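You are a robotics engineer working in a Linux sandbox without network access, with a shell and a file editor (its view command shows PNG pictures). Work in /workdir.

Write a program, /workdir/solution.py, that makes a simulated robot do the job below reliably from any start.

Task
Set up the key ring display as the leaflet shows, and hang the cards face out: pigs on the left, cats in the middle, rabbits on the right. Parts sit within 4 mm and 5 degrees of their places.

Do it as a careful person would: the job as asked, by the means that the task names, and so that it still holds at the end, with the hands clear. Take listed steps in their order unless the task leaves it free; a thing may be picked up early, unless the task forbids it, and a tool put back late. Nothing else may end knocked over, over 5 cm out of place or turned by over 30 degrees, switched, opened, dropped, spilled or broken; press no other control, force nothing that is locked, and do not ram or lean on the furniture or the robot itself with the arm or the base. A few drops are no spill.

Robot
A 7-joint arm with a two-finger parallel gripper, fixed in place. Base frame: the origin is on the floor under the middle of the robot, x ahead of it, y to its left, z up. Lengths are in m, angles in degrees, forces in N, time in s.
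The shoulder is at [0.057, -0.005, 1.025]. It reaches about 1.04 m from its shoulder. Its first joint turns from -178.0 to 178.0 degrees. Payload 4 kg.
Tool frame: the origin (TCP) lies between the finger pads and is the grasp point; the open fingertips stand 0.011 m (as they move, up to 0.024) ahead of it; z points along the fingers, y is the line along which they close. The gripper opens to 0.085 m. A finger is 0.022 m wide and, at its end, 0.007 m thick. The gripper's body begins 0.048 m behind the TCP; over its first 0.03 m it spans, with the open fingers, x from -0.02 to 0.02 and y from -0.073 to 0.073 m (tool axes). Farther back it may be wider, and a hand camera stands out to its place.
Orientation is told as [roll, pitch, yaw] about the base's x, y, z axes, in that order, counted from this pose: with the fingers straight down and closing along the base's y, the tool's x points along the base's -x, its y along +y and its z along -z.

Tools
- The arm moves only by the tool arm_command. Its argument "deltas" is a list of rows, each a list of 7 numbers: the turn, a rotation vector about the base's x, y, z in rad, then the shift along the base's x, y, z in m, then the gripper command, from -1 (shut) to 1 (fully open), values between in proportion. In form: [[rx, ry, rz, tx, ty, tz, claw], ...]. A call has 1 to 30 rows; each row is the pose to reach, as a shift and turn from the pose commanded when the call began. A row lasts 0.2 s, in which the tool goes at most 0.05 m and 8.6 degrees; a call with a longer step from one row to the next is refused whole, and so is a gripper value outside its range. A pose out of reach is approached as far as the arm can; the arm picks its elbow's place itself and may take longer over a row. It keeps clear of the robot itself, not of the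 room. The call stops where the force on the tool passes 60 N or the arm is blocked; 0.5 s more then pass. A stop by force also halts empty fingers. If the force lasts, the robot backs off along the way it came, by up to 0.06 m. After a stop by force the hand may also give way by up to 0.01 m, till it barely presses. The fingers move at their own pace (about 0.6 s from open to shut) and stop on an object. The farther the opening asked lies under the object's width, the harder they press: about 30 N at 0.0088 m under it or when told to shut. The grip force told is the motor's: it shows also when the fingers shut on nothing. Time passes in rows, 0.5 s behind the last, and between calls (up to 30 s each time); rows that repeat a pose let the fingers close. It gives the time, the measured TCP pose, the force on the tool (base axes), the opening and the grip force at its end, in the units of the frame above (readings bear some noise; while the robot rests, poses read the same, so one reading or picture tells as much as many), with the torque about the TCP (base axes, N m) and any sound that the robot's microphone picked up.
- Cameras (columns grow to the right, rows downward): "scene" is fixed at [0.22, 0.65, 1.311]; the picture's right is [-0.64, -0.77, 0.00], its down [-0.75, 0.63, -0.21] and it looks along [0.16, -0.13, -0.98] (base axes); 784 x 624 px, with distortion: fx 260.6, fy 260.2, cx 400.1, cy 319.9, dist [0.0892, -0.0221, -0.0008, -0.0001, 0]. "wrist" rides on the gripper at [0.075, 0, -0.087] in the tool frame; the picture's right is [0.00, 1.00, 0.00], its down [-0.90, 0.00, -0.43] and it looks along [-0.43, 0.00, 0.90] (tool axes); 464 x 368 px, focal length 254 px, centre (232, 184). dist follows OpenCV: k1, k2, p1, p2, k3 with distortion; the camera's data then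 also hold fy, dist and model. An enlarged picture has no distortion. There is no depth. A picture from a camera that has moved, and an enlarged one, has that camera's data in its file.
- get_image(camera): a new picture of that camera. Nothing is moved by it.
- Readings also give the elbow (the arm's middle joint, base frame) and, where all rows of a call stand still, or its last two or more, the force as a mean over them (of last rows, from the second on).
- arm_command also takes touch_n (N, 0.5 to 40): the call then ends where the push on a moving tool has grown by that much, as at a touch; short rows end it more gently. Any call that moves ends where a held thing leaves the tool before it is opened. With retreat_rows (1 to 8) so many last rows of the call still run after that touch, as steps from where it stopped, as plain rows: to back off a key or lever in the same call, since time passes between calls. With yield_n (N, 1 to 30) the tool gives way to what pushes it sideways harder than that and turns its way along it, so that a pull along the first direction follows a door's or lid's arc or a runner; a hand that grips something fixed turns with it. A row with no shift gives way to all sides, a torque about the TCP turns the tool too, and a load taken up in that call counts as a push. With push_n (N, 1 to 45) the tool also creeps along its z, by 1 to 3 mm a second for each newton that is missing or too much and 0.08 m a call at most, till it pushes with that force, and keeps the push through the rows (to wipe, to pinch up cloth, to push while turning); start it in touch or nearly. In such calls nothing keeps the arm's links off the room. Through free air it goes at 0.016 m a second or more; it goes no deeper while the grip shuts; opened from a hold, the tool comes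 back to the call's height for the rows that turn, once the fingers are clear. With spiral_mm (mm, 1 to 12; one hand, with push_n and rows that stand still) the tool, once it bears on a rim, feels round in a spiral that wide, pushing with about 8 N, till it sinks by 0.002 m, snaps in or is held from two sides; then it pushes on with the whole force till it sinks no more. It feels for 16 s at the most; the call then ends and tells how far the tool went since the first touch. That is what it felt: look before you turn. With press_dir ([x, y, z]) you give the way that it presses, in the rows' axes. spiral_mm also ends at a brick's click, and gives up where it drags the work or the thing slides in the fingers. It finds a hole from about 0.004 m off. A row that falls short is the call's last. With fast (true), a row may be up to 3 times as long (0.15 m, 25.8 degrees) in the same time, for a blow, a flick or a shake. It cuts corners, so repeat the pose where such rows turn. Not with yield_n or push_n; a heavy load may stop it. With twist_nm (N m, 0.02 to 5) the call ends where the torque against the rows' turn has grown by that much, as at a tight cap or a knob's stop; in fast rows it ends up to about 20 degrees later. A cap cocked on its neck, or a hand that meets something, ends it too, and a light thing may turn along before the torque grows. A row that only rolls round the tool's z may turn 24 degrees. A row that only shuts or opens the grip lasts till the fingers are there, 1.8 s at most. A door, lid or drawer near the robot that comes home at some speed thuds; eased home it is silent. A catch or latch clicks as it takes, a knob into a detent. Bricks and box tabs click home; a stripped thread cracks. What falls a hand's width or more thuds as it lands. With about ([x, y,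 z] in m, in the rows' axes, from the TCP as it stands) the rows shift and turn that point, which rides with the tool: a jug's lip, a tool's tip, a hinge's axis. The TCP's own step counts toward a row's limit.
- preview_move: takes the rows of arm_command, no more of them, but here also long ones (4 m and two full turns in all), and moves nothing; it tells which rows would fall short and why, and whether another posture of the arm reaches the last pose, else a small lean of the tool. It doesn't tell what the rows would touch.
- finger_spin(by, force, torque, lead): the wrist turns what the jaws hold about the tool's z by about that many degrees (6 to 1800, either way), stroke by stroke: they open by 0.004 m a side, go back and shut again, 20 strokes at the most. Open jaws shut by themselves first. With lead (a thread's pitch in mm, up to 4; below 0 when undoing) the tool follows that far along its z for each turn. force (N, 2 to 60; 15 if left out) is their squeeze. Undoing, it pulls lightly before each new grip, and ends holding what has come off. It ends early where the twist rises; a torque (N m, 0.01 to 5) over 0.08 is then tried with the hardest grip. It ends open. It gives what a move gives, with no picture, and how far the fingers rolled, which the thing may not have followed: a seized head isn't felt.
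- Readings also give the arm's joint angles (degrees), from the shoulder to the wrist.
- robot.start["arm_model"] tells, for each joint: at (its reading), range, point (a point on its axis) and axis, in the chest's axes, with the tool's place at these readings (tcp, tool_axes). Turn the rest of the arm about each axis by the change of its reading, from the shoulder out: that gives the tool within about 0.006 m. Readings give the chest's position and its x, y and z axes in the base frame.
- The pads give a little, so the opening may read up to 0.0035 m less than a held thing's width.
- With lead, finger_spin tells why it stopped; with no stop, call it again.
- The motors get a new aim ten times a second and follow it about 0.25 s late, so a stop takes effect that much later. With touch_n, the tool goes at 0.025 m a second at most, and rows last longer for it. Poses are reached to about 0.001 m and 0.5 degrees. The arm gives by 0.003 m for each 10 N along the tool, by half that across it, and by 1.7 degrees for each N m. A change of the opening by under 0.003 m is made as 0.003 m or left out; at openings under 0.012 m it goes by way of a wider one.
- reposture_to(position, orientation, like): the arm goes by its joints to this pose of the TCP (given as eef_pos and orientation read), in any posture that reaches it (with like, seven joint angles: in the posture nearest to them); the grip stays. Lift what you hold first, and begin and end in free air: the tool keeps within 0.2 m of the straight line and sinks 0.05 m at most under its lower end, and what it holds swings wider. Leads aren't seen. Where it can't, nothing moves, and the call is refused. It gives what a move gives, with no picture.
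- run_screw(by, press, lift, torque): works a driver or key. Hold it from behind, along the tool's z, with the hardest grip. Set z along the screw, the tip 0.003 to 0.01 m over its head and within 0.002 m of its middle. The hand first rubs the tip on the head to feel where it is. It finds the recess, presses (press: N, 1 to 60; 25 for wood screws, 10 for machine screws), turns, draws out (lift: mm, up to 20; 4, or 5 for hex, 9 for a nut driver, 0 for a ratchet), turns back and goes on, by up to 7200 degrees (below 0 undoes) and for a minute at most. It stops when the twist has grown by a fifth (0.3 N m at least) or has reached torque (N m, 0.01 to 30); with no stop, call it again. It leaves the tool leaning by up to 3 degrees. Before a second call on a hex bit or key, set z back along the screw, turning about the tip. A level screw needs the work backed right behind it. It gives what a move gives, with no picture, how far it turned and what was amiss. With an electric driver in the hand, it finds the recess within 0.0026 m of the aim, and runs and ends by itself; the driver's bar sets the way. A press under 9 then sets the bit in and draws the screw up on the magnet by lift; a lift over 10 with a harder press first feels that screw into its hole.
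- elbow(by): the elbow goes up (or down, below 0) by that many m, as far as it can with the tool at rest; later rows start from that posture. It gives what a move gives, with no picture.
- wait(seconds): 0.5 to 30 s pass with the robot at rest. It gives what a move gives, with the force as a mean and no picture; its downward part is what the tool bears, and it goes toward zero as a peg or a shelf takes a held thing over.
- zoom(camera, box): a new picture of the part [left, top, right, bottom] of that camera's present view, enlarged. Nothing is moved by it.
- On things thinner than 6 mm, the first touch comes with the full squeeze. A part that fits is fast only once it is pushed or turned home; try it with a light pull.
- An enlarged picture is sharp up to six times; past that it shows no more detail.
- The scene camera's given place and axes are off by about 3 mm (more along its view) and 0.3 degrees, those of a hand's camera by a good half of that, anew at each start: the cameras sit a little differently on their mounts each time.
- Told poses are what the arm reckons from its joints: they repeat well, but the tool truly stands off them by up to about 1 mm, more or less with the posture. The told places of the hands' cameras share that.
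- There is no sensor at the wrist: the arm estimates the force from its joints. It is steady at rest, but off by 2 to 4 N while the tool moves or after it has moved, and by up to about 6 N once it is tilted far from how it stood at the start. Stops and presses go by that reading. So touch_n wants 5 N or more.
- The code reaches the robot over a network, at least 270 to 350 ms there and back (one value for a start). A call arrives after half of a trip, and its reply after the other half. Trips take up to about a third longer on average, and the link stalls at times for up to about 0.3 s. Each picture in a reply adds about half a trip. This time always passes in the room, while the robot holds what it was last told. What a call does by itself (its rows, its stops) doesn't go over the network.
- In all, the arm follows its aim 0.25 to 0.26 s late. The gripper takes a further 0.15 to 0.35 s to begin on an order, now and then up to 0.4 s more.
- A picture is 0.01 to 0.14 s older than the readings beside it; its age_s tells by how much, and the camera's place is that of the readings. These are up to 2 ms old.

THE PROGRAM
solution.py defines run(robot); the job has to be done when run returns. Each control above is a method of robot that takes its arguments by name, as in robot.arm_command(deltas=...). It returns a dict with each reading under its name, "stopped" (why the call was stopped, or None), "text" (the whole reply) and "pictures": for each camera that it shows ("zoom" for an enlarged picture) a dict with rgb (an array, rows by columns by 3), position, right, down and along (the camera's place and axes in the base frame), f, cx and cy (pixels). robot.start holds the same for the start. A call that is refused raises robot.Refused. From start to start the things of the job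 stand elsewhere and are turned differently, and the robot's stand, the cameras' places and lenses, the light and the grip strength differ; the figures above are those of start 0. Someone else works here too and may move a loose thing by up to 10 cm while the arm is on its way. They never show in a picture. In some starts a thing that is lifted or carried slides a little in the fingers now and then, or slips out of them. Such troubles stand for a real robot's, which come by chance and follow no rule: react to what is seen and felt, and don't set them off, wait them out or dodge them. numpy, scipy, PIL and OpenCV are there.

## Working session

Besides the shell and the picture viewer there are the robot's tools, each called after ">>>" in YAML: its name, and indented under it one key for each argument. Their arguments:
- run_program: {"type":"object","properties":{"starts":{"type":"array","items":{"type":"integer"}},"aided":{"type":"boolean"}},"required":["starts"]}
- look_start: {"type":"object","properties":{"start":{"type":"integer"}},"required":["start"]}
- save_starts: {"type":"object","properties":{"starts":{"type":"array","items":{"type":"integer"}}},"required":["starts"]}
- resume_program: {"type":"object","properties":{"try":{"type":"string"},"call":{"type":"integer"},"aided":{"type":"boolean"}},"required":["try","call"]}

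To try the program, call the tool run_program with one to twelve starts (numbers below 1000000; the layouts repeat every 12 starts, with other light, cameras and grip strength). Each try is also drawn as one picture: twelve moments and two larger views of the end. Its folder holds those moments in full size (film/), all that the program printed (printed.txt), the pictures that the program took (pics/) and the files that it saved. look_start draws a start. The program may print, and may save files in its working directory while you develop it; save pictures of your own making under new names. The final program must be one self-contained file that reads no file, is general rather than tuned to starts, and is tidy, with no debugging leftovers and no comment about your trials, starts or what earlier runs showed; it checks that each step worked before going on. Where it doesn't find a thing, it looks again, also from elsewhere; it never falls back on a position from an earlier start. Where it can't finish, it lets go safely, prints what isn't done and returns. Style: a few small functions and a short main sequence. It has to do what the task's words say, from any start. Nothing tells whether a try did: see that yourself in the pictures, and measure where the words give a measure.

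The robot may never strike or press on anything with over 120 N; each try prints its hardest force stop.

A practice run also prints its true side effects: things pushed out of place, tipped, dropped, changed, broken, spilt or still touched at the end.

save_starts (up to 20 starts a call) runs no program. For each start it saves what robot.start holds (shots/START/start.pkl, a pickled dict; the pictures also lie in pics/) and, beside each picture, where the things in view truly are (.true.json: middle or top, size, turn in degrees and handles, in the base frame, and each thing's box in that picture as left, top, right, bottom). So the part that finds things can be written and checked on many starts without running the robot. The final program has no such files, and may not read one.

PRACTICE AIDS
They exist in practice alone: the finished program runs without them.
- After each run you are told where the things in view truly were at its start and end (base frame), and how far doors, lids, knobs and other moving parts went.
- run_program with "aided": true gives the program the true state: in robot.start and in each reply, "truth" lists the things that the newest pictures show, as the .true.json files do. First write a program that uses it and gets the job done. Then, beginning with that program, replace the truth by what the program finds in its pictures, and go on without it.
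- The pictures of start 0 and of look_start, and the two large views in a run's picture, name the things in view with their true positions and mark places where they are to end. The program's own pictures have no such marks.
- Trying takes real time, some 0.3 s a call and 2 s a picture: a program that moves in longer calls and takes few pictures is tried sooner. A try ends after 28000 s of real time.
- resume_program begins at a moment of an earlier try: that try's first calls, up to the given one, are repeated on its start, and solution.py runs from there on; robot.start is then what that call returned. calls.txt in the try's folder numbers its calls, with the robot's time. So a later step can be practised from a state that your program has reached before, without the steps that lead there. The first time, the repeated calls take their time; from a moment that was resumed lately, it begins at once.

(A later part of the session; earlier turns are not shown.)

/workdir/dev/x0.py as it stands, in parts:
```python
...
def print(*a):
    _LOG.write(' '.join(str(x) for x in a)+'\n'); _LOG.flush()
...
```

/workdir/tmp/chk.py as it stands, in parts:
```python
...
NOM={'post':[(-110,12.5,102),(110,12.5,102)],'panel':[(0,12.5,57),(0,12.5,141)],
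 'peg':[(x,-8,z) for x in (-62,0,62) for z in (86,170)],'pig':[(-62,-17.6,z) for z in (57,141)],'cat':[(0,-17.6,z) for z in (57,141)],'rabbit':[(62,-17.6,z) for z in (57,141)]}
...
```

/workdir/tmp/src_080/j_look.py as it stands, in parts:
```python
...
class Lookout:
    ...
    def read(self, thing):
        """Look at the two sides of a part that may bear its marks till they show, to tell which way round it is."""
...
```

```bash
cd /workdir && grep -n "def " src/j_look.py && sed -n '/def obstacles/,/def check_store/p' src/j_look.py | head -150 && sed -n '/def face_display/,/def look_over/p' src/j_look.py | head -90; cat tmp/chk.py; python - <<'E'
import sys,re,numpy as np
exec(open('/workdir/tmp/chk.py').read().split('for line')[0])
for line in open('/workdir/tmp/t080.txt'):
    name,rest=line.split(':',1)
    rows=[(k,np.array([float(a),float(b),float(c)])*1000,float(t)) for k,a,b,c,t in re.findall(r'(\w+) ([-\d.]+) ([-\d.]+) ([-\d.]+) ([-\d.]+)',rest)]
    _,p,yaw=rows[0]; c,s=np.cos(np.radians(yaw)),np.sin(np.radians(yaw)); R=np.array([[c,-s,0],[s,c,0],[0,0,1]])
    D=[(k,'U' if q[2]>880 else 'L',min(((q-p)@R-np.array(n) for n in NOM[k]),key=np.linalg.norm)) for k,q,t in rows[1:]]
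    for row in 'UL':
        print(name,row,'cards',[d[:2].round(1).tolist() for k,u,d in D if u==row and k in('pig','cat','rabbit')],'pegs',[d[:2].round(1).tolist() for k,u,d in D if u==row and k=='peg'],'panel',[d[:2].round(1).tolist() for k,u,d in D if u==row and k=='panel'])
E
```

```text
9:def surface_of(thing, most=60):
16:def lettering(header, view):
27:    def inked(zone):
34:def legibility(kind, T, view):
45:    def __init__(self, arm):
48:    def obstacles(self):
51:    def close_up(self, thing, points=None):
54:    def best_views(self, tools, points, areas, least_room):
65:    def visit(self, points, areas, unlike=(), count=400):
74:    def examine(self, thing):
93:    def gather(self, views):
99:    def sight(self, thing, views, mm):
112:    def inspect(self, thing, mm):
117:    def read(self, thing):
128:    def check_store(self, thing):
138:    def check_hold(self):
155:    def peek(self, holder, point, out, count=200):
171:    def follow(self, point, mm=2.5):
180:    def follow_place(self, place):
186:    def check_mouths(self, place):
197:    def gauge(self, peg, place):
213:    def looseness(self, steps):
225:    def twists(self, steps):
236:    def face_display(self):
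241:    def check_seat(self, thing, place):
256:    def overlook(self, middle):
265:    def find_board(self):
275:    def survey(self):
290:    def confirm(self, thing, views):
301:    def still_there(self, step):
313:    def check_display(self, views):
333:    def verify(self, things):
339:    def recall(self, views):
352:    def take_stock(self, views):
374:    def rummage(self, views):
388:    def look_over(self):
    def obstacles(self):
        return self.bench.obstacles(self.arm.held)

    def close_up(self, thing, points=None):
        return self.camera.close_up(thing.corners if points is None else points, self.bench.boxes(thing, part="screens"))

    def best_views(self, tools, points, areas, least_room):
        """Those of these tool poses from which a surface shows, the best first."""
        arm, screens = self.arm, self.bench.boxes(self.arm.held, part="screens")
        worth = -0.1 * efforts(tools[:, None], self.obstacles())[1].min(1) - np.array([0.3, 0.001]) @ apart(tools, arm.tool)
        room = clearance(tools[:, None] @ arm.boxes(), np.concatenate([self.obstacles(), STAND]))
        possible = np.isfinite(worth) & (room >= least_room)
        sight = np.array([self.camera.sight(tool, points, areas, np.concatenate([screens, tool @ arm.screens()]))
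                          for tool in tools[possible]])
        order = np.argsort(-worth[possible] - sight / sight.max(initial=0.01))
        return tools[possible][order[sight[order] > 0.03]]

    def visit(self, points, areas, unlike=(), count=400):
        """Go to where a surface shows well, from another side than in any views given. Gives whether there is such a place."""
        ways = unit(unit(rng.normal(size=(count, 3)) * [1, 1, 0]) - Z * np.tan(rng.uniform(0.5, 1.5, (count, 1))))
        distances = np.maximum(1.3 * np.ptp(points, axis=0).max(), 0.17) + rng.uniform(0, 0.12, (count, 1))
        tools = self.camera.aimed(points.mean(0), ways, distances, rng.normal(size=(count, 3)))
        for view in unlike:
            tools = tools[unit(origin(tools @ self.camera.lens) - points.mean(0)) @ unit(view.eye - points.mean(0)) < 0.85]
        return any(self.arm.reach(tool, self.obstacles()) for tool in self.best_views(tools, points, areas, 0.03)[:5])

    def examine(self, thing):
        """Look for a thing anew in close views from two sides, however it may lie. Where it isn't there after all,
        it is struck off. Gives whether it is kept."""
        bench, kind, views = self.bench, thing.kind, []
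        for _ in range(2):
            if self.visit(*surface_of(thing), views):
                views.append(self.close_up(thing, np.concatenate(thing.corners + CORNERS[:, None] * 0.028)))
        if not views:
            return True
        bench.things.remove(thing)
        for other in bench.things:
            account_for(other, views)
        found = [Thing(kind, T) for tilt in tilts(kind) if (T := bench.search(kind, views, tilt, thing.pose[None])) is not None]
        credits = [bench.credit(other, views) for other in found]
        if max(credits, default=0) > 0:
            thing.pose, thing.doubtful = found[np.argmax(credits)].pose, kind in MARKS
            bench.things.append(thing)
        return thing in bench.things

    def gather(self, views):
        """Add the missing things that the views show and a close look bears out."""
        for _ in range(3):
            if all([self.examine(thing) for thing in self.bench.seek(views) if thing.kind in GRIPS]):
                break

    def sight(self, thing, views, mm):
        """Add a close view of a thing from here to the views, and set its pose by them. Gives how far it has moved,
        or inf where it had to be looked for anew."""
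        views.append(self.close_up(thing))
        with suppress(Trouble):
            moved = refit(thing, views, mm)
            if agreement(thing.kind, thing.pose, views[-1:])[0] > (0.45 if moved < 8 * MM else 0.65) and self.bench.bears(thing):
                return moved
        views.clear()
        if not self.examine(thing):
            raise Trouble(f"the {thing.kind.shape.name} has been moved")
        return np.inf

    def inspect(self, thing, mm):
        """Look closely at a thing from where it shows well."""
        self.visit(*surface_of(thing))
        self.sight(thing, [], mm)

    def read(self, thing):
        """Look at the two sides of a part that may bear its marks till they show, to tell which way round it is."""
        kind, views, (points, areas) = thing.kind, [], surface_of(thing, 999)
        normal = thing.pose[:3, :3] @ MARKS[kind][0]
        for side in sorted((normal, -normal), key=lambda side: side @ (origin(thing.pose) - SHOULDER)):
            on_side = unit(areas) @ side > 0.9
            if thing.doubtful and self.visit(points[on_side], areas[on_side]) and self.sight(thing, views, 3) < np.inf:
                scores = np.array([[legibility(kind, T, view) for view in views] for T in thing.pose @ kind.alike])
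                best = scores.sum(1).argmax()
                thing.pose, thing.doubtful = thing.pose @ kind.alike[best], scores[best, -1] < 0.3

    def check_store(self, thing):
    def face_display(self):
        """Go to where the front of the display shows well. Gives whether there is such a place."""
        front = self.bench.one(PLINTH).pose @ DISPLAY_FRONT
        return self.visit(origin(front), -front[:, :3, 1])

    def check_seat(self, thing, place):
        """See that a thing which has been let go at a place has stayed there."""
        thing.pose = landing(thing.kind, place.pose)
        if not place.mouths:
            self.inspect(thing, 6)
            return
        self.follow_place(place)
        thing.pose = place.rest
        if thing.kind is PEG and place.drawn in STEPS:
            self.gauge(thing, place)
            return
        refit(thing, [self.close_up(thing)], 2)
        if not place.has(thing):
            raise Trouble(f"the {thing.kind.shape.name} does not sit right")

    def overlook(self, middle):
        """Go to where the bench shows round so many mm right of its middle, each time a little differently.
        Gives whether there is a way."""
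        spread = np.linspace(0.5 * min(self.surveys, 1), 1.5, 40)
        a, b, up, yaw, tilt = rng.normal(size=(5, 40)) * np.array([[40], [50], [15], [25], [8]]) * spread
        eyes = self.bench.frame @ at(middle + a, b - 110, 480 + up) @ turn(Z, 90 + yaw) @ turn(Y, tilt - 30) @ turn(X, 180)
        tools, obstacles = eyes @ shift(-origin(self.camera.lens)), np.concatenate([self.obstacles(), self.bench.frame @ UNKNOWN])
        return any(self.arm.reach(tool, obstacles) for tool in tools[efforts(tools[:, None])[1].min(1) < 2][:8])

    def find_board(self):
        """Find the kit's board with the scene camera, or else with the hand's."""
        frame = board_frame(self.arm.robot.get_image(camera="scene")["pictures"]["scene"])
        for middle in (0, 150, -150):
            if frame is None and self.overlook(middle):
                frame = board_frame(self.camera.wide_picture())
        if frame is None:
            raise Trouble("the kit is not to be seen")
        self.bench.frame = level(frame)

    def survey(self):
        """Take pictures of the whole bench, and of the display from its front."""
        arm, bench = self.arm, self.bench
        if not arm.held:
            arm.fingers(OPEN)
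        pictures = [self.camera.wide_picture() for middle in (380, 80, -250) if self.overlook(middle)]
        if not pictures:
            raise Trouble("the arm found no way to look at the bench")
        if self.camera.white is None:
            self.camera.calibrate(white_of([picture["rgb"] for picture in pictures]))
        if len(bench.placed) > 3 and self.face_display():
            pictures.append(self.camera.wide_picture())
        self.surveys += 1
        return [self.camera.view(picture, arm.screens()) for picture in pictures]

    def confirm(self, thing, views):
        """Whether a known thing is still where it was, as far as the views can tell."""
        for view in views:
            view.screen(self.bench.boxes(thing, self.arm.held, part="screens"))
        trial = replace(thing)
        try:
            return (agreement(thing.kind, thing.pose, views)[2] < 0.02
                    or refit(trial, views, 2) < 5 * MM and slid(thing.kind, trial.pose, views) is trial.pose)
        except Trouble as trouble:
            return isinstance(trouble, Hidden)

    def still_there(self, step):
        """Whether a close look shows the part of a step in the display."""
        part = self.bench.placed[step]
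        for _ in range(2):
            try:
                self.visit(*surface_of(part))
                self.check_seat(part, located(self.bench, step))
                return True
            except Trouble:
                part.pose = located(self.bench, step).rest
        return False

    def check_display(self, views):
        """Find the display again, and strike off the parts that have left it: any that holds no later one, and
        that the views don't bear out."""
        bench, (parts, whole) = self.bench, self.bench.display()
        for view in views:
            view.screen(bench.boxes(*parts, self.arm.held, part="screens"))
        starts = [whole.pose] * 2
        if agreement(whole.kind, whole.pose, views)[0] < 0.5:
            starts += [T for T in [bench.search(PLINTH, views) for _ in range(3)] if T is not None]
        found = fit(whole.kind, starts, views, slack(whole.kind, 4))
        bench.stand(level(whole.pose if found is None else found))
        for step in reversed(STEPS[1:]):
            if step in bench.placed and not any(earlier is step for later in bench.placed for earlier, _ in later.mouths):
import sys,re,numpy as np
NOM={'post':[(-110,12.5,102),(110,12.5,102)],'panel':[(0,12.5,57),(0,12.5,141)],
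 'peg':[(x,-8,z) for x in (-62,0,62) for z in (86,170)],'pig':[(-62,-17.6,z) for z in (57,141)],'cat':[(0,-17.6,z) for z in (57,141)],'rabbit':[(62,-17.6,z) for z in (57,141)]}
for line in sys.stdin:
    if not line.strip(): continue
    name,rest=line.split(':',1)
    rows=[(k,np.array([float(a),float(b),float(c)])*1000,float(t)) for k,a,b,c,t in re.findall(r'(\w+) ([-\d.]+) ([-\d.]+) ([-\d.]+) ([-\d.]+)',rest)]
    _,p,yaw=rows[0]; c,s=np.cos(np.radians(yaw)),np.sin(np.radians(yaw)); R=np.array([[c,-s,0],[s,c,0],[0,0,1]])
    out={}
    for k,q,t in rows[1:]:
        l=(q-p)@R; d=min((l-np.array(n) for n in NOM[k]),key=np.linalg.norm)
        out.setdefault('card' if k in('pig','cat','rabbit') else k,[]).append((d,abs((t-yaw+90)%180-90) if k!='peg' else 0))
    print(name,' | '.join('%s dx%.1f dy%.1f..%.1f dz%.0f turn%.0f'%(k,max(abs(d[0]) for d,_ in v),min(d[1] for d,_ in v),max(d[1] for d,_ in v),max(abs(d[2]) for d,_ in v),max(a for _,a in v)) for k,v in out.items()))
308 U cards [[-0.8, -0.8], [-0.4, -2.9], [-0.3, -2.3]] pegs [[-0.8, -1.2], [-0.4, -1.2], [-0.7, -0.6]] panel [[-0.4, 0.2]]
308 L cards [[0.3, 2.7], [-0.1, 1.3]] pegs [[-0.8, -1.2], [-0.4, -1.2], [-0.7, -0.6]] panel [[-0.4, 0.2]]
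309 U cards [[0.1, -1.9], [0.6, -2.5], [-0.3, -2.9]] pegs [[0.6, -0.9], [-0.5, -1.2], [-0.3, -1.5]] panel [[-0.2, 0.2]]
309 L cards [[0.3, -0.8], [0.8, 1.7]] pegs [[0.6, -0.9], [0.4, -0.8], [0.1, -0.5]] panel [[0.5, -0.5]]
310 U cards [[0.2, -0.8], [0.5, -2.9], [-0.7, -1.5]] pegs [[0.2, -0.5], [-0.0, -0.5], [0.5, -1.2]] panel [[0.0, 0.2]]
310 L cards [[-0.9, -0.1], [-0.0, -0.8]] pegs [[-1.2, -1.9], [-0.9, -1.2], [-0.7, -1.2]] panel [[-0.7, 0.9]]
311 U cards [[-3.4, 0.7], [-3.9, -0.7], [-2.3, 0.0]] pegs [[-4.2, 0.3], [-2.8, -3.2], [-3.1, -0.4]] panel [[-3.8, 0.4]]
311 L cards [[-0.1, 2.1], [-0.5, 3.5]] pegs [[-0.7, 0.9], [-0.3, -0.5], [-0.6, -1.1]] panel [[-1.0, 0.3]]
312 U cards [[-0.3, 0.6], [0.8, -2.5]] pegs [[0.8, -0.9], [-0.1, -0.5], [1.0, -2.3]] panel [[0.9, -0.5]]
312 L cards [[0.2, 1.0], [1.4, 0.9], [1.1, 0.6]] pegs [[0.8, -0.9], [0.3, -1.5], [1.3, -0.5]] panel [[0.2, 0.2]]
313 U cards [[-1.0, -1.6], [-0.7, -2.2]] pegs [[-0.1, -0.5], [-0.7, -0.6], [-1.1, -0.5]] panel [[-1.1, -0.5]]
313 L cards [[0.4, -1.5], [-0.0, -1.5], [-1.2, -2.2]] pegs [[-0.8, -1.2], [-0.6, -2.0], [-0.4, -1.2]] panel [[-0.4, 0.2]]
314 U cards [[3.5, -1.5], [4.5, -2.2], [4.0, -3.6]] pegs [[3.5, -1.2], [3.1, -0.5], [3.3, -1.2]] panel [[3.5, -0.5]]
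314 L cards [[1.9, -2.9], [1.4, -0.8]] pegs [[1.6, -0.5], [1.2, -3.3], [2.1, -2.6]] panel [[0.7, -0.5]]
315 U cards [[1.9, -4.3], [0.7, -1.2]] pegs [[1.9, -1.8], [2.2, -1.4], [1.6, -0.8]] panel [[2.2, -1.1]]
315 L cards [[0.1, -3.3], [0.7, -2.5], [1.0, -2.2]] pegs [[0.2, -2.3], [0.5, -1.9], [0.8, -1.5]] panel [[0.1, -0.5]]
```

```bash
cd /workdir && sed -n 1,208p src/c_motion.py; sed -n 171,240p src/j_look.py; grep -n "PATS" -A3 src/i_plan.py; sed -n '/^def best_shove/,$p' src/i_plan.py; cat dev/lib.py | head -60; grep -n "^POST\|^FINIAL\|^PLINTH\|^HEADER" -A4 src/e_kit.py; sed -n '/def stand/,/^    def [a-z]*(self/p;/def display/,/^$/p' src/g_bench.py
```

```text
# ---------------------------------------------------------------- moving the arm

FLIP = np.diag([-1.0, 1, -1])
BERTH = 25 * MM


def between(first, last, degrees=3):
    """Postures along the straight way in joint space."""
    return np.linspace(first, last, int(np.abs(last - first).max() / degrees) + 2)


def swings_wide(first, last):
    """Whether the tool strays too far from the straight line for one reposture."""
    way = origin(links(between(first, last))[2])
    aside = norm(way - np.linspace(way[0], way[-1], len(way)), axis=1).max()
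    return aside > 0.12 or way[:, 2].min() < min(way[0, 2], way[-1, 2]) - 0.03


def straying(points, ends, rein, brink):
    """The ways to these points from where a carried thing should be: within rein of the line between two ends, and
    not much nearer to the bench's front edge than they are, or than the brink (a frame whose y points away from it)."""
    line = ends[1] - ends[0]
    off = points - ends[0] - np.clip((points - ends[0]) @ line / (line @ line + 1e-9), 0, 1)[:, None] * line
    over = (np.append(ends, [origin(brink)], 0) @ brink[:3, 1]).min() - max(rein - 0.06, 0) / 4 - points @ brink[:3, 1]
    return unit(off) * np.clip(norm(off, axis=1, keepdims=True) - rein, 0, 0.15) - np.clip(over, 0, 0.15)[:, None] * brink[:3, 1]


def reined(joints, *bounds):
    """Postures like these in which the TCP does not stray."""
    for _ in range(4):
        points = origin(links(joints[:, None] + np.eye(8, 7, -1))[2])
        joints = joints - (straying(points[:, 0], *bounds)[:, None] @ np.linalg.pinv(points[:, 1:] - points[:, :1], 0.02))[:, 0]
    return joints


class Arm:
    """The robot with its last readings, the opening asked of its fingers, and what it holds at which pose in the tool."""

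    def __init__(self, robot):
        self.robot, self.asked, self.gripped, self.held, self.hold, self.brink = robot, OPEN, 0, None, EYE, EYE
        self.note(robot.start)

    def take(self, thing):
        self.held, self.hold = thing, inv(self.tool) @ thing.pose

    def boxes(self):
        """The hand and what it holds, in the tool frame."""
        return np.concatenate([hand_boxes(self.width), self.hold @ self.held.kind.shape.boxes if self.held else NO_BOXES])

    def screens(self):
        """What of the hand and its load hides things from its camera, in the tool frame."""
        return np.concatenate([hand_screens(self.width), self.hold @ self.held.kind.shape.screens if self.held else NO_BOXES])

    def locate(self, tool):
        self.tool = tool
        if self.held:
            self.held.pose = tool @ self.hold

    def note(self, reply):
        rotation = Rotation.from_euler("xyz", reply["orientation"], degrees=True).as_matrix()
        self.locate(pose(rotation @ FLIP, reply["eef_pos"]))
        self.joints, self.width, self.reply = np.array(reply["joint angles"]), reply["width"], reply
        if self.held and self.width < self.gripped - 3.5 * MM:
            self.held.lost, self.held = True, None
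            raise Slipped("a thing slipped out of the fingers")
        return reply["stopped"]

    def rows(self, steps, openings=None, **options):
        openings = np.full(len(steps), self.asked) if openings is None else openings
        self.asked, claws = openings[-1], np.clip(2 * np.array(openings) / OPEN - 1, -1, 1)
        return self.note(self.robot.arm_command(deltas=np.column_stack([steps, claws]).tolist(), **options))

    def fingers(self, opening):
        self.rows(np.zeros((4, 6)), [opening] * 4)

    def follow(self, poses, **options):
        """Go through these poses, one a row. Gives the reason if the move was stopped."""
        last = self.tool
        for first in range(0, len(poses), 30):
            part = poses[first:first + 30]
            stopped, last = self.rows(step_between(last, part), **options), part[-1]
            if stopped:
                return stopped

    def line(self, goal, pace=0.025, **options):
        return self.follow(straight(self.tool, goal, pace), **options)

    def go(self, goal, pace=0.025):
        """Go straight through free air, and make sure of having arrived."""
        for _ in range(2):
            if self.line(goal, pace):
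                raise Trouble("the arm met something")
            distance, angle = apart(self.tool, goal)
            if distance < 1.5 * MM and angle < 1:
                return
        if distance > 3 * MM or angle > 2:
            raise Trouble("the arm fell short of a pose")

    def feel(self, goal, way, pace, force=6):
        """Come to the goal along a direction, unless something is in the way: a touch that is felt twice in the
        same spot. Gives whether the way was free."""
        left = np.inf
        for _ in range(5):
            before, left = left, (origin(goal) - origin(self.tool)) @ way
            if before - left < MM or before < np.inf and left < 3 * MM:
                break
            if not self.follow(straight(shift(-left * way) @ goal, goal, pace), touch_n=force):
                return True
            pace = min(pace, 2 * MM)
        return False

    def bodies(self, joints):
        return np.concatenate([links(joints)[2][:, None] @ self.boxes(), arm_boxes(joints)], 1)

    def stops(self, goal, obstacles, rein):
        """Free postures round the way to a goal, those with the least detour first."""
        ends = np.array([self.joints, goal])
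        stops = ends[0] + np.clip(rng.uniform(-0.3, 1.3, (300, 1)), 0, 1) * (goal - ends[0])
        stops += rng.normal(size=(300, 7)) * rng.uniform(3, 35, (300, 1)) * [0.5, 0.7, 0.5, 0.7, 0.7, 0.7, 0.7]
        stops = reined(stops, origin(links(ends)[2]), 0.6 * rein, self.brink)
        stops = stops[(np.abs(stops) < JOINT_LIMITS).all(1) & (stops[:, 3] > 10)]
        stops = stops[clearance(self.bodies(stops), obstacles) > BERTH]
        detour = sum(norm(stops - end, axis=1) + 400 * apart(links(stops)[2], links(end)[2])[0] for end in ends)
        return stops[np.argsort(detour)]

    def route(self, goal, obstacles, rein):
        """Postures from here to the goal with free straight ways between them, or None. The ways keep a berth from
        each obstacle as wide as their ends do, keep the TCP from straying, and shun the posture
        with both shoulder and wrist stretched straight."""
        ends = np.array([self.joints, goal])
        bodies, bent = self.bodies(ends), min(np.hypot(ends[:, 1], ends[:, 5]).min(), 25) - 3
        grace, line = [BERTH - clearance(bodies, [obstacle], BERTH).min() for obstacle in obstacles], origin(links(ends)[2])

        def free(joints):
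            return (np.hypot(joints[:, 1], joints[:, 5]).min() > bent
                    and np.abs(straying(origin(links(joints[::2])[2]), line, rein, self.brink)).max() < MM
                    and clearance(self.bodies(joints), obstacles, BERTH, grace).min() > BERTH - 3 * MM)

        def joined(ways, stop):
            """The first of these ways, or one that ends near the stop, led on to the stop; None if none is free."""
            near = sorted(ways[1:], key=lambda way: norm(way[-1] - stop) + 15 * len(way))
            return next((way + [stop] for way in ways[:1] + near[:2] if free(between(way[-1], stop))), None)

        leaving, arriving = [[self.joints]], [[goal]]
        if clearance(bodies[1:], obstacles)[0] < 5 * MM:
            return None
        if joined(leaving, goal):
            return [goal]
        for _ in range(3):
            for stop in self.stops(goal, obstacles, rein)[::2]:
                out, back = joined(leaving, stop), joined(arriving, stop)
                if out and back:
                    return out[1:] + back[-2::-1]
                leaving, arriving = leaving + [out] * bool(out), arriving + [back] * bool(back)

    def reposture(self, joints, splits=3):
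        """Go by the joints, in halves where the way is too curved for one go."""
        if not (splits and swings_wide(self.joints, joints)):
            tool = links(joints)[2]
            with warnings.catch_warnings():
                warnings.simplefilter("ignore")
                angles = Rotation.from_matrix(tool[:3, :3] @ FLIP).as_euler("xyz", degrees=True)
            try:
                if self.note(self.robot.reposture_to(position=origin(tool).tolist(), orientation=angles.tolist(),
                                                     like=joints.tolist())):
                    raise Trouble("the arm met something on its way")
                return True
            except self.robot.Refused:
                splits = min(splits, 2)
        return splits and self.reposture((self.joints + joints) / 2, splits - 1) and self.reposture(joints, splits - 1)

    def clear_of(self, tool, obstacles):
        """A pose with room all round, as near to this one as a straight way out leads."""
        ways = unit(np.array([Z, -tool[:3, 2], Z - tool[:3, 2], *(rng.normal(size=(30, 3)) + Z - tool[:3, 2])]))
        lengths = np.arange(13) * 0.01
        tools = (shift(ways[:, None] * lengths[:, None]) @ tool).reshape(-1, 1, 4, 4)
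        room = clearance(tools @ self.boxes(), obstacles, 1.5 * BERTH).reshape(len(ways), -1)
        if room[0, 0] > BERTH:
            return tool
        worth = room - 0.1 * lengths - 0.004 * np.minimum(efforts(tools)[1].min(1), 99).reshape(room.shape)
        worth[np.minimum.accumulate(room, 1) < room[0, 0] - MM] = -np.inf
        return tool if worth.max() < worth[0, 0] + 3 * MM else tools[worth.argmax(), 0]

    def leave(self, obstacles):
        if (outside := self.clear_of(self.tool, obstacles)) is not self.tool:
            self.line(outside, 0.012)

    def reach(self, goal, obstacles, then=(), like=None):
        """Go round the obstacles to a pose, in a posture from which straight moves reach the poses in then, and
        like the one given. What the hand holds is carried near the straight line. Gives whether there is a way."""
        self.leave(obstacles)
        reins = [(0.09, 2), (0.18, 2), (0.3, 3)] * bool(self.held) + [(2.0, 5)]
        for entry, (rein, count) in itertools.product((self.clear_of(goal, obstacles), goal), reins):
            (joints,), (cost,) = efforts(np.array([[entry, goal, *then]]), obstacles)
            cost += swing(joints, self.joints if like is None else like)
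            for best in np.argsort(cost)[:min(count, np.isfinite(cost).sum())]:
                stops = self.route(reaching(entry, joints[best]), np.concatenate([obstacles, STAND]), rein)
                if stops and all(self.reposture(stop) for stop in stops):
                    if entry is not goal:
                        self.go(goal, 0.012)
                    return True
        return False

    def travel(self, goal, obstacles, then=(), like=None):
        if not self.reach(goal, obstacles, then, like):
            raise Trouble("the arm found no way")


    def follow(self, point, mm=2.5):
        """See from here where the display stands. Where it tips, it is taken to have shifted as it has at the point."""
        parts, whole = self.bench.display()
        local = inv(whole.pose) @ shift(point)
        views = [self.camera.close_up(whole.corners, self.bench.boxes(*parts, part="screens"))]
        with suppress(Hidden):
            track(whole, in_sight(whole, views), views, [slack(whole.kind, mm) * k for k in (1, 2, 4)], enough=0.6)
            self.bench.stand(shift(origin(whole.pose @ local) - origin(level(whole.pose) @ local)) @ level(whole.pose))

    def follow_place(self, place):
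        """Move a place in the display along with the display."""
        if place.drawn in STEPS:
            self.follow(origin(place.pose))
            place.pose = located(self.bench, place.drawn).pose

    def check_mouths(self, place):
        """Look at the mouths of a place from two sides, and move the place to where they are."""
        start = self.arm.tool
        self.follow_place(place)
        for holder, point in place.mouths:
            views = [self.close_up(holder), self.peek(holder, point, place.out)]
            self.arm.go(start)
            with suppress(Trouble if holder.kind is POST else Hidden):
                refit(holder, views, 1.3)
            place.pose = located(self.bench, place.drawn).pose

    def gauge(self, peg, place):
        """Find a peg in the display by its dark tip. Gives how far it is out of its hole, or None if the tip is hidden."""
        peg.pose = place.rest
        view = self.close_up(peg)
        tip, outward = np.swapaxes(PEG_TIP @ facing(Z, -origin(inv(peg.pose) @ view.camera))[:3, :3].T, 0, 1)
        if not view.project(place.pose @ sagging(np.array([0, 3.0])), (tip + 1.5 * outward) * MM)[2].all():
            return None
        out, aside = np.reshape(np.meshgrid(np.arange(-0.6, 5.7, 0.1), np.arange(-6, 6.1, 0.5)), (2, -1))
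        poses = place.pose @ sagging(out, aside)
        scores = darkness(view, poses, tip, outward)
        FITLOG(PEG, peg.pose, poses[scores.argmax()], [view], np.array([scores.max(), out[scores.argmax()]]), True, peg.pose[:3, :3])
        if scores.max() < 0.15:
            raise Trouble("a peg is not in its hole")
        peg.pose = poses[scores.argmax()]
        return out[scores.argmax()] * MM

    def looseness(self, steps):
        """How far the pegs of these steps are out of their holes, as far as three places show them."""
        outs = dict.fromkeys(steps)
        for _ in range(3):
            unseen = [step for step in steps if outs[step] is None]
            if unseen:
                tips = np.array([located(self.bench, step).rest @ at(z=25) for step in unseen])
                self.visit(origin(tips), unit(tips[:, :3, 1] + tips[:, :3, 2]))
                self.follow(origin(tips).mean(0))
                outs.update({step: self.gauge(self.bench.placed[step], located(self.bench, step)) for step in unseen})
        return {step: out or 0 for step, out in outs.items()}

    def twists(self, steps):
        """See how the cards of these steps hang. Gives by how many degrees each is turned from the front."""
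        self.follow(origin(located(self.bench, steps[0]).pose))
        twists = {}
        for step in steps:
            card = self.bench.placed[step]
            with suppress(Hidden):
                refit(card, [self.close_up(card)], 3)
            twists[step] = abs(heading((inv(located(self.bench, step).pose) @ card.pose)[:3, 0]))
        return twists

    def face_display(self):
        """Go to where the front of the display shows well. Gives whether there is such a place."""
        front = self.bench.one(PLINTH).pose @ DISPLAY_FRONT
        return self.visit(origin(front), -front[:, :3, 1])

209:PATS = [grip for grip in grips(CARDS[0], 20, X, [23 * Z], 0, past=-0.2) if grip.pose[1, 2] > 0.6]
210-# How a part may be put down on the board, and how risky that is.
211-RESTING = {POST: [(turn(Y, -90), 0), (EYE, 0.3)], FINIAL: [(FINIAL.lies[1], 1.5)], PEG: [(FRONT, 1.5)],
212-           PANEL: [(EYE, 1)], HEADER: [(EYE, 0.3), (turn(Y, 90), 1), (turn(Y, -90), 1)],
def best_shove(bench, thing, shunned, count=4000):
    """Of many ways to push a thing into the open, the worth of the best (-inf: none will do) and its four tool poses."""
    def room(poses, boxes, obstacles, most=0.01):
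        return clearance((poses[:, :, None] @ boxes).reshape(len(poses), -1, 4, 4), obstacles, most)

    (paths, moves), hand, others = random_shoves(thing, count), hand_boxes(0), bench.boxes(thing)
    ends, bite = origin(moves[:, -1] @ thing.pose), -room(paths[:, 6:7], hand[:2], thing.boxes)
    possible = ((bite > MM) & (room(paths[:, :4], hand, thing.boxes) > 2.5 * MM)
                & (room(paths[:, 3:4], hand, bench.ground()) > -0.5 * MM) & (room(paths, hand, others) > 1.2 * MM)
                & (room(moves, thing.boxes, others) > min(clearance(thing.boxes[None], others)[0], 0.01) - 2 * MM)
                & within(bench.frame @ box(1000, (-130, 300), 2000), ends))
    if not possible.any():
        return -np.inf, None
    paths, moves, ends, bite = (table[possible] for table in (paths, moves, ends, bite))
    berth = room(paths, hand, all_boxes([part for part in bench.placed.values() if part.kind is not PLINTH]))
    worth = room(moves[:, -1:], thing.boxes, others, 0.05) + 3 * room(moves[:, -1:], thing.boxes, shunned, 0.015)
    worth += 4 * np.minimum(bite, 5 * MM) + np.where(berth > 3 * MM, 2 * berth, -np.inf)
    worth -= 0.2 * norm(ends - origin(bench.frame @ at(y=-40)), axis=1) + 2 * origin(paths[:, 3] @ at(z=24))[:, 2]
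    worth -= sum(0.03 * (apart(paths[:, 3], failure)[0] < 0.015) for failure in bench.failures)
    worth -= 0.01 * efforts(paths[:, [0, 3, -4, -1]], bench.obstacles(thing))[1].min(1)
    return worth.max(), paths[worth.argmax(), [0, 3, -4, -1]]


import sys,glob,json,pickle,time
sys.path.insert(0,'/workdir/dev')
for f in sorted(glob.glob('/workdir/src/*.py')): exec(compile(open(f).read(),f,'exec'))
np.set_printoptions(linewidth=200,suppress=True,precision=2)
def fileview(f,white=np.float32([-0.02,-0.01,4.9]),corr=EYE):
    j=json.load(open(f[:-4]+'.json')); return picview(dict(j,rgb=cv2.imread(f)[...,::-1]),white,corr)
def picview(j,white=np.float32([-0.02,-0.01,4.9]),corr=EYE):
    C=facing(j['along'],j['right'],j['position'])@corr
    v=View(j['rgb'],C,j['f'],np.array([j['cx'],j['cy']])-0.5,white); v.raw=j['rgb']; return v
def draw(v,items,k=1,screens=NO_BOXES):
    im=cv2.resize(np.ascontiguousarray(np.uint8(getattr(v,'raw',v.rgb))[...,::-1]),None,fx=k,fy=k,interpolation=cv2.INTER_CUBIC)
    for s,T in items:
        m=apply(T,s.edges[:,0]); e=s.edges[:,1]@T[:3,:3].T; e=unit(e)*np.minimum(norm(e,axis=1),0.008)[:,None]
        ok=showing(s,apply(inv(T),v.eye[None]))[0]&~hidden(v.eye,m,np.concatenate([screens,T@s.screens]))
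        for a,b in zip((v.pixels(m-e/4)[ok]+0.5)*k-0.5,(v.pixels(m+e/4)[ok]+0.5)*k-0.5):
            if abs(a).max()<5000: cv2.line(im,tuple(np.int32(a*16)),tuple(np.int32(b*16)),(255,0,0) if 'blue' not in s.name else (0,0,255),1,cv2.LINE_AA,4)
    return im
def rect(v,T,xr,yr,n=460):
    """plane z=0 of T, mm ranges, with ticks"""
    s=max(xr[1]-xr[0],yr[1]-yr[0])/n
    x,y=np.meshgrid(xr[0]+s*np.arange(n),yr[1]-s*np.arange(n))
    p=v.pixels(apply(T,np.stack([x,y,0*x],-1).reshape(-1,3)*MM)).reshape(n,n,2)
    im=cv2.remap(np.ascontiguousarray(v.raw[...,::-1]),np.float32(p),None,cv2.INTER_CUBIC)
    g=[t for t in (2,5,10,20,50,100,200) if t/s>=36][0]
    for t in np.arange(-400,400,g):
        u=int(round((t-xr[0])/s)); w=int(round((yr[1]-t)/s))
        if 0<=u<n: im[::3,u]=(255,0,0); cv2.putText(im,str(t),(u+1,10),0,0.35,(255,255,0),1)
        if 0<=w<n: im[w,::3]=(255,0,0); cv2.putText(im,str(t),(1,w-1),0,0.35,(255,255,0),1)
    return im
def mont(I,cols,out='/workdir/tmp/a.png'):
    h=max(i.shape[0] for i in I); w=max(i.shape[1] for i in I)
    I=[cv2.copyMakeBorder(i,0,h-i.shape[0]+2,0,w-i.shape[1]+2,0) for i in I]
    while len(I)%cols: I.append(np.zeros_like(I[0]))
    cv2.imwrite(out,np.vstack([np.hstack(I[i:i+cols]) for i in range(0,len(I),cols)]))
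from data import load,stitch
def toolof(r): return pose(Rotation.from_euler("xyz", r["orientation"], degrees=True).as_matrix()@FLIP,r['eef_pos'])
def pads_(width,a=1.5,b=6.6,c=3.3):
    s=Shape('pads',1.5); w=width/2/MM; tip=fingertip(width)/MM-c
    for g in (-1,1):
        s.line([(11,g*(w+a),tip-32),(11,g*(w+a),tip-2)],X).line([(11,g*w,tip),(11,g*(w+b-0.5),tip)],X,weight=3).line([(11,g*(w+b),tip-2),(11,g*(w+b),tip-32)],X)
        s.face(np.array([11,g*(w+4),tip-16])*MM,Y*2*MM,Z*15*MM,'grey')
    return s
def calib(o,**k):
    tl=[t for ts,r in o['survey'] for t in ts[::2]]; white=np.float32(np.median(np.concatenate([tones(t['rgb'])[::4,::4].reshape(-1,3) for t in tl]),0)+WHITE_FROM_BENCH)
    ts,r=o['fing'][0]; T=toolof(r); V=[picview(t,white) for t in ts]; s=pads_(r['width'],**k); sp=leeway(0.01,0.01,3,3)
    P=climb(s,np.array([T]*3),V,sp); P=P[0][P[1].argmax()]; P=refine(s,P,T,V,sp)
    return white,shift(-origin(inv(T)@P)@LENS[:3,:3])
LOGS=[]
LENS = facing([-0.43, 0, 0.903], Y, [0.075, 0, -0.087])
def FITLOG(kind,start,best,views,shares,ok,axes): LOGS.append((kind and kind.shape.name,shares,ok))
NAMED={q.shape.name:q for q in [LEAFLET,PLINTH,HEADER,*CARDS,FINIAL,PANEL,POST,PEG,*PACKING]}
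def benchof(k):
    th,F=pickle.load(open(f'/workdir/tmp/bench{k}.pkl','rb')); B=Bench(F); B.things=[Thing(NAMED[n],P) for n,P in th]; return B
def LOG(*a): LOGS.append(a)
def stitched(tiles,white,corr):
    im=np.float32(tiles[0]['rgb']); W=np.zeros((608,928,3),np.float32); N=np.zeros((608,928,1),np.float32)
    ramp=np.minimum(np.minimum(np.arange(368)+1,368-np.arange(368)),120)[:,None,None]
    for t in tiles:
        u=int(round(464-t['cx'])); v=int(round(368-t['cy'])); W[v:v+368,u:u+464]+=t['rgb']*ramp; N[v:v+368,u:u+464]+=ramp
    return picview(dict(tiles[0],rgb=W/N),white,corr)
110:PLINTH = Kind(plinth(), "red wood", 1, [EYE], HALF_TURNS[::3], least=(0.55, 0.3, 0.01))
111:POST = Kind(post(), "red wood", 2, [turn(Y, -90), EYE], products(HALF_TURNS[:2], SPINS[::6]), least=(0.55, 0.15, 0.01))
112-PANEL = Kind(panel(), "pale wood", 2, [EYE, turn(Y, 90), *FLAT], HALF_TURNS, least=(0.45, 0.1, 0.01))
113:HEADER = Kind(header(), "green", 1, [EYE, turn(Y, 90), *FLAT], HALF_TURNS, least=(0.35, 0.5, 0.01))
114:FINIAL = Kind(finial(), "white", 2, [EYE, turn(X, 84)], same=SPINS)
115-PEG = Kind(peg("dark wood"), "dark wood", 6, [FRONT], same=products(HALF_TURNS[:2], SPINS), least=(0.5, 0.15, 0.01))
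116-LYING_PEG = replace(PEG, shape=peg("lit dark wood"), colour="lit dark wood")
117-CARDS = [Kind(card(colour), colour, 2, FLAT * 2 + list(turn(X, np.array([30.0, 60, 120, -30, -60, -120]))), HALF_TURNS)
118-         for colour in ("pink", "yellow", "blue")]
def standing_out(poses, views):
    """For pegs at these poses: how much darker or redder they are than what lies past their ends and sides, at the
    least; one of the four may be hidden. The shadow at the foot of a block looks like a peg in all but this."""
    total, count = np.zeros((2, len(poses), len(PEG_RIMS)))
    for view in views:
        _, index, seen = view.project(poses @ turn(Z, heading(origin(inv(poses) @ view.camera))), PEG_RIMS.reshape(-1, 3))
        tone = view.features[2].take(index) - 0.02 * np.clip(view.features[0].take(index), -60, -20)
        tone, seen = tone.reshape(-1, 4, 3, 2), seen.reshape(-1, 4, 3, 2).all(3)
        total += (np.minimum(tone[..., 1] - tone[..., 0], 0.5) * seen).sum(2)
        count += seen.sum(2)
    return (total / (count + 0.5) + 0.2 * (count == 0) * (np.count_nonzero(count, 1) == 3)[:, None]).min(1)


class Bench:
    """What is known of the bench: the frame of the kit's board, the things on and around it, the part that each
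    finished step has placed, and the tool poses at which something has failed."""

    def __init__(self, frame):
        self.frame, self.things, self.placed, self.failures = frame, [], {}, []

    def all(self, kind):
    def display(self):
        """The broad parts of the display so far, and all of them as one thing."""
        broad = {step: part for step, part in self.placed.items() if step.kind in (PLINTH, POST, PANEL, HEADER)}
        shape = joined(*[(step.kind.shape, step.pose) for step in broad])
        return broad.values(), Thing(Kind(shape, "red wood", 1, [EYE], least=(0.45, 0, 0)), level(self.one(PLINTH).pose))

    def stand(self, T):
        """Take the display to stand at this pose, with all its parts in their places."""
        for step, part in self.placed.items():
            part.pose = T @ step.rest

    def homes(self, kind):
```

```bash
cd /workdir && cat tmp/lean.py; sed -n '/^def refit/,/^def [a-z]/p;/^def track/,/^def [a-z]/p;/^def slack/,/^def [a-z]/p' src/f_vision.py; sed -n '/def close_up/,/^$/p' src/h_camera.py; sed -n '/^def hand_boxes/,/^$/p;/^def fingertip/,/^$/p;/^def efforts/,/^def [a-z]/p' src/b_kinematics.py; sed -n 175,215p src/i_plan.py; grep -n "DISPLAY_FRONT =" -A2 src/*.py; sed -n 60,200p dev/lib.py | grep -n "def state" -A22; ls tries 2>/dev/null | tail -3; ls -d */ 
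```

```text
exec(open('/workdir/dev/lib.py').read())
import os
run=sys.argv[1]; P=at(*map(float,sys.argv[2:4]),764)@turn(Z,float(sys.argv[4])); lo,hi,every=map(int,sys.argv[5:8])
calls=[l.split() for l in open(f'/workdir/runs/{run}/calls.txt')]
pics=sorted(glob.glob(f'/workdir/runs/{run}/pics/*_zoom.png'),key=lambda f:int(os.path.basename(f).split('_')[0]))
zs=[c for c in calls if c[3]=='zoom']; last=0
for c,f in zip(zs,pics):
    if not lo<int(c[0])<hi or int(c[0])<last+every: continue
    j=json.load(open(f[:-4]+'.json'))
    if j['f']>420: continue
    v=fileview(f); v.screen(v.camera@inv(LENS)@hand_screens(0.03),afresh=False); v.past_hand=v.depth.copy(); last=int(c[0]); out=[]
    for s in STEPS[:6]:
        v.screen(np.concatenate([P@o.pose@o.kind.shape.screens for o in STEPS[:4] if o is not s]))
        t=Thing(s.kind,P@s.pose)
        try: k=in_sight(t,[v])
        except Hidden: out.append('   -   '); continue
        T,sh=best_fit(k,[t.pose]*2,[v],leeway(1.0 if s.kind is POST else 0.2,0.5,2,0.5))
        q=origin(inv(P)@T@at(z=111*(s.kind is POST)))/MM-origin(s.pose)/MM
        out.append('%s %4.1f(%.1f)'%(s.kind.shape.name[:3],q[0],sh[0]))
    print(c[0],c[1],' '.join(out),(origin(inv(P)@v.camera)/MM).round())
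def slack(kind, mm):
    """The spread within which no corner of a thing on the bench moves by much more than so many mm."""
    angle = np.degrees(mm * MM / norm(kind.shape.edges[:, 0], axis=1).max())
    return leeway(angle, 1.5 * angle, mm, mm / 2)


def best_fit(kind, starts, views, spread, axes=np.eye(3), searching=True):
def track(thing, kind, views, spreads, axes=np.eye(3), enough=0.78):
    """Set a thing's pose by these views: on the nearest edges, or within the first spread, unless a wider one
    matches clearly better. Gives how far its farthest corner has moved."""
    before, fits = thing.corners, []
    for count, spread in zip((1, 4, 5, 8), (spreads[0], *spreads)):
        starts = nudged(thing.pose, rng.normal(size=(count, 6)) * (spread - spreads[0]) * 0.7, axes)
        found, (edges, colour, _) = best_fit(kind, starts, views, spread, axes, count > 1)
        if edges > min(kind.least[0], 0.42) and colour > kind.least[1] - 0.38:
            fits.append((edges - min(0.4 * (1 - edges), 0.12) * (spread is not spreads[0]), found))
        if fits and max(fits, key=itemgetter(0))[0] > (enough if count > 1 else max(enough, 0.8)):
            break
    if not fits:
        raise Trouble(f"the {kind.shape.name} is not where it was thought to be")
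    thing.pose = max(fits, key=itemgetter(0))[1]
    return norm(thing.corners - before, axis=1).max()


def settled(kind, T):
def refit(thing, views, mm):
    """Track a thing that stands or lies within about so many mm of where it was."""
    wide, thing.pose = slack(thing.kind, mm), settled(thing.kind, thing.pose)
    steady = thing.kind not in CARDS and np.abs(thing.pose[2, :3]).max() > 0.9999
    close = np.minimum(wide, leeway(0.3, 90, 99, 0.7) if steady else leeway(3, 90, 99, 99))
    return track(thing, in_sight(thing, views), views, [close, *(np.minimum(k * wide, leeway(6, 90, 99, 99)) for k in (2, 4))])

    def close_up(self, points, screens):
        """An enlarged view of these points."""
        pixels = np.clip(self.pixels(self.arm.tool, points), 0, self.size)
        share = np.clip(((np.ptp(pixels, axis=0) + 24) / self.size).max(), 1 / 6, 1)
        size = np.round(self.size * share)
        corner = np.clip((pixels.min(0) + pixels.max(0) - size) // 2, 0, self.size - size)
        view = self.view(self.zoom(corner, size), hand_screens(self.arm.width))
        view.screen(screens)
        return view

def fingertip(width):
    """How far the fingertips stand ahead of the TCP at this opening."""
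    return np.interp(width, [0, 0.02, 0.035, 0.046, 0.06, 0.072, OPEN], [24.1, 23.8, 22.6, 21.2, 18.5, 15.3, 11]) * MM

def hand_boxes(width):
    """The two pads, the backs of the fingers, then the rest of the hand up to the wrist, in the tool frame."""
    w, tip = width / 2 / MM, fingertip(width) / MM
    return np.array([box(22, (s * w, s * (w + 7.5)), (tip - 38, tip)) for s in (-1, 1)]
                    + [box(14, (s * w, s * (w + 13.5)), (tip - 38, tip - 7)) for s in (-1, 1)]
                    + [box(28, 2 * w + 34, (tip - 46, tip - 38)), box(39, 2 * w + 70, (tip - 60, tip - 45)),
                       box(39, 124 + 0.6 * w, (-100, tip - 60)), box(76, 84, (-200, -100)),
                       box((-53, -30), 30, (-122, -84)), box((40, 97), 28, (-125, -83)),
                       box((33, 79), 92, (-170, -134)), box(88, 88, (-355, -200))])

def efforts(ways, obstacles=NO_BOXES):
    """For ways made of tool poses: the postures at their starts, and the cost of going the way from each."""
    joints, strain = postures(ways.reshape(-1, 4, 4))
    joints, strain = joints.reshape(*ways.shape[:2], -1, 7), strain.reshape(*ways.shape[:2], -1)
    jumps = np.abs(np.diff(joints, axis=1)).max((1, 3), initial=0)
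    cost = strain.max(1) + 0.02 * np.maximum(jumps - 45, 0)
    bodies = arm_boxes(np.swapaxes(joints, 1, 2)[np.isfinite(cost)]).reshape(-1, 2 * ways.shape[1], 4, 4)
    room = clearance(bodies, np.concatenate([obstacles, STAND]), 0.02)
    cost[np.isfinite(cost)] += np.where(room < 0.01, np.inf, 50 * (0.02 - room))
    return joints[:, 0], cost


def swing(joints, others):

def along(axis, values, base=(0, 0, 0)):
    return [np.array(base) + axis * value for value in values]


def card_grips(kind):
    return (grips(kind, 46, X, along(Z, (-22, -8, 6, 20)), 0, 0.8, 5, past=1.4)
            + grips(kind, 46, X, along(Z, (-22, -8, 6, 20)), 0, 0.3, 5, past=4.5)
            + grips(kind, 46, X, along(Z, (-20, -5, 10, 22)), 0, 0.0, 5, past=8)
            + grips(kind, 76, Z, along(X, (-8, 8)), 0, 2.0, past=1.4) + grips(kind, 76, Z, along(X, (-8, 8)), 0, 1.5, past=5)
            + grips(kind, 2.3, Y, along(X, (-12, 0, 12), 28 * Z), 4, 1.0, step=30))


def peg_grips():
    """From its end; or from its side, with the fingertips or just a corner of each, or else lengthwise."""
    return ([grip for grip in grips(PEG, 8, Y, along(Z, [17]), 1) if abs(grip.pose[2, 2]) > 0.4]
            + [replace(grip, flaw=1 + 4 * abs(grip.pose[2, 2])) for grip in grips(PEG, 8, X, along(Z, (0, 14)), 0, past=3.3)]
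            + grips(PEG, 50, Z, along(X, (-8, 0, 8)), 3.5, 6, step=360))


GRIPS = {
    POST: (grips(POST, 30, Y, along(Z, (-90, -45, 0, 25, 50, 75, 95)), 8, 0, 12)
           + grips(POST, 30, X, along(Z, (-90, 0, 50, 95)), 8, 1, 12)),
    PANEL: (grips(PANEL, 15, Y, along(X, range(-60, 61, 15), 28 * Z), 6, 0, 12, step=10)
            + grips(PANEL, 15, Y, itertools.product((-84, 84), [0], (-22, 22)), 6, 1.5, 12)
            + grips(PANEL, 84, Z, along(X, range(-60, 61, 30)), 0, 4, 12, past=5)),
    HEADER: (grips(HEADER, 15, Y, [(x, 0, z) for x in range(-75, 76, 25) for z in (-12, 12)], 6, 0, 12)
             + grips(HEADER, 52, Z, along(X, range(-90, 91, 30)), 0, 0.5, 12, past=6)
             + grips(HEADER, 52, Z, along(X, range(-60, 61, 30)), 0, 1.5, 12, past=2.5)),
    FINIAL: (grips(FINIAL, 21.2, Y, [(0, 0, 0)], 6) + grips(FINIAL, 21.2, Y, [(0, 0, 3)], 6.5, 0.4)
             + grips(FINIAL, 21.2, Y, along(Z, (-3, -6)), 5, 2)
             + grips(FINIAL, 35.2, Z, along(X, (-5, 0, 5), -3.4 * Z), 7, 4, step=360)),
    PEG: peg_grips(),
    **{kind: card_grips(kind) for kind in CARDS}}
PATS = [grip for grip in grips(CARDS[0], 20, X, [23 * Z], 0, past=-0.2) if grip.pose[1, 2] > 0.6]
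# How a part may be put down on the board, and how risky that is.
RESTING = {POST: [(turn(Y, -90), 0), (EYE, 0.3)], FINIAL: [(FINIAL.lies[1], 1.5)], PEG: [(FRONT, 1.5)],
           PANEL: [(EYE, 1)], HEADER: [(EYE, 0.3), (turn(Y, 90), 1), (turn(Y, -90), 1)],
           **{kind: list(zip(turn(X, np.array([104, -90, -18, -162])), (0.5, 0, 0.3, 0.5))) for kind in CARDS}}


src/j_look.py:4:DISPLAY_FRONT = products(at(x=np.arange(-120, 121, 60)), at(z=np.arange(0, 241, 60)), at(y=-50))
src/j_look.py-5-PEG_TIP = np.array([((2.4, y, 25), Z) for y in (-1.5, -0.5, 0.5, 1.5)]
src/j_look.py-6-                   + [((0, 3.94 * s, z), s * Y) for s in (-1, 1) for z in (13, 17, 21)])
17:def state(run,call):
18-    st=pickle.load(open(glob.glob(f'/workdir/runs/{run}*/state/{call}.pkl')[0],'rb')); arm=FakeArm()
19-    e=Lookout.__new__(Lookout); e.arm,e.surveys=arm,1; e.camera=HandCamera.__new__(HandCamera); vars(e.camera).update(st['cam'],arm=arm)
20-    e.bench=b=Bench(st['frame']); b.things=[Thing(NAMED[n],*P) for n,*P in st['things']]; b.placed={STEPS[s]:b.things[t] for s,t in st['placed'].items()}
21-    arm.asked,arm.hold,arm.held=st['asked'],st['hold'],None if st['held'] is None else b.things[st['held']]
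22-    arm.joints,arm.tool,arm.width=st['joints'],st['tool'],st['armwidth']; arm.brink=b.frame@at(y=-110); h=Handler(e); h.width=st['width']; return h
23-def fitdata(run,n):
24-    name,start,best,axes,vs=pickle.load(open(sorted(glob.glob(f'/workdir/runs/{run}*/fits/{n}.pkl'))[0],'rb')); V=[]
25-    for png,C,f,c,w,scr in vs:
26-        v=View(cv2.imdecode(png,1),C,f,c,w); v.raw=cv2.imdecode(png,1); v.screen(scr); v.scr=scr; V.append(v)
27-    return NAMED[name],start,best,axes,V
28-def bf(B,T): L=inv(B.frame)@T; return '%s x%s z%s'%((origin(L)/MM).round(1),L[:3,0],L[:3,2])
29-def same_cam(v,ref,xr,yr):
30-    """v resampled into ref's intrinsics (same camera pose assumed), cropped"""
31-    x,y=np.meshgrid(np.arange(*xr),np.arange(*yr)); p=(np.stack([x,y],-1)-ref.centre)/ref.f*v.f+v.centre
32-    return cv2.remap(np.ascontiguousarray(v.raw[...,::-1]),np.float32(p),None,cv2.INTER_CUBIC)
33-def toolat(run,call):
34-    import re
35-    for l in open(glob.glob(f'/workdir/runs/{run}*/moves.txt')[0]):
36-        if l.split()[0]==str(call):
37-            a=[np.array(x.split(),float) for x in re.findall(r'\[([^\]]*)\]',l.split(' q ')[0])]
38-            return toolof(dict(eef_pos=a[-2]*MM,orientation=a[-1]))
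39-def wides(run,h,first,last):
__pycache__/
dev/
pics/
runs/
shots/
src/
start0/
tmp/
```

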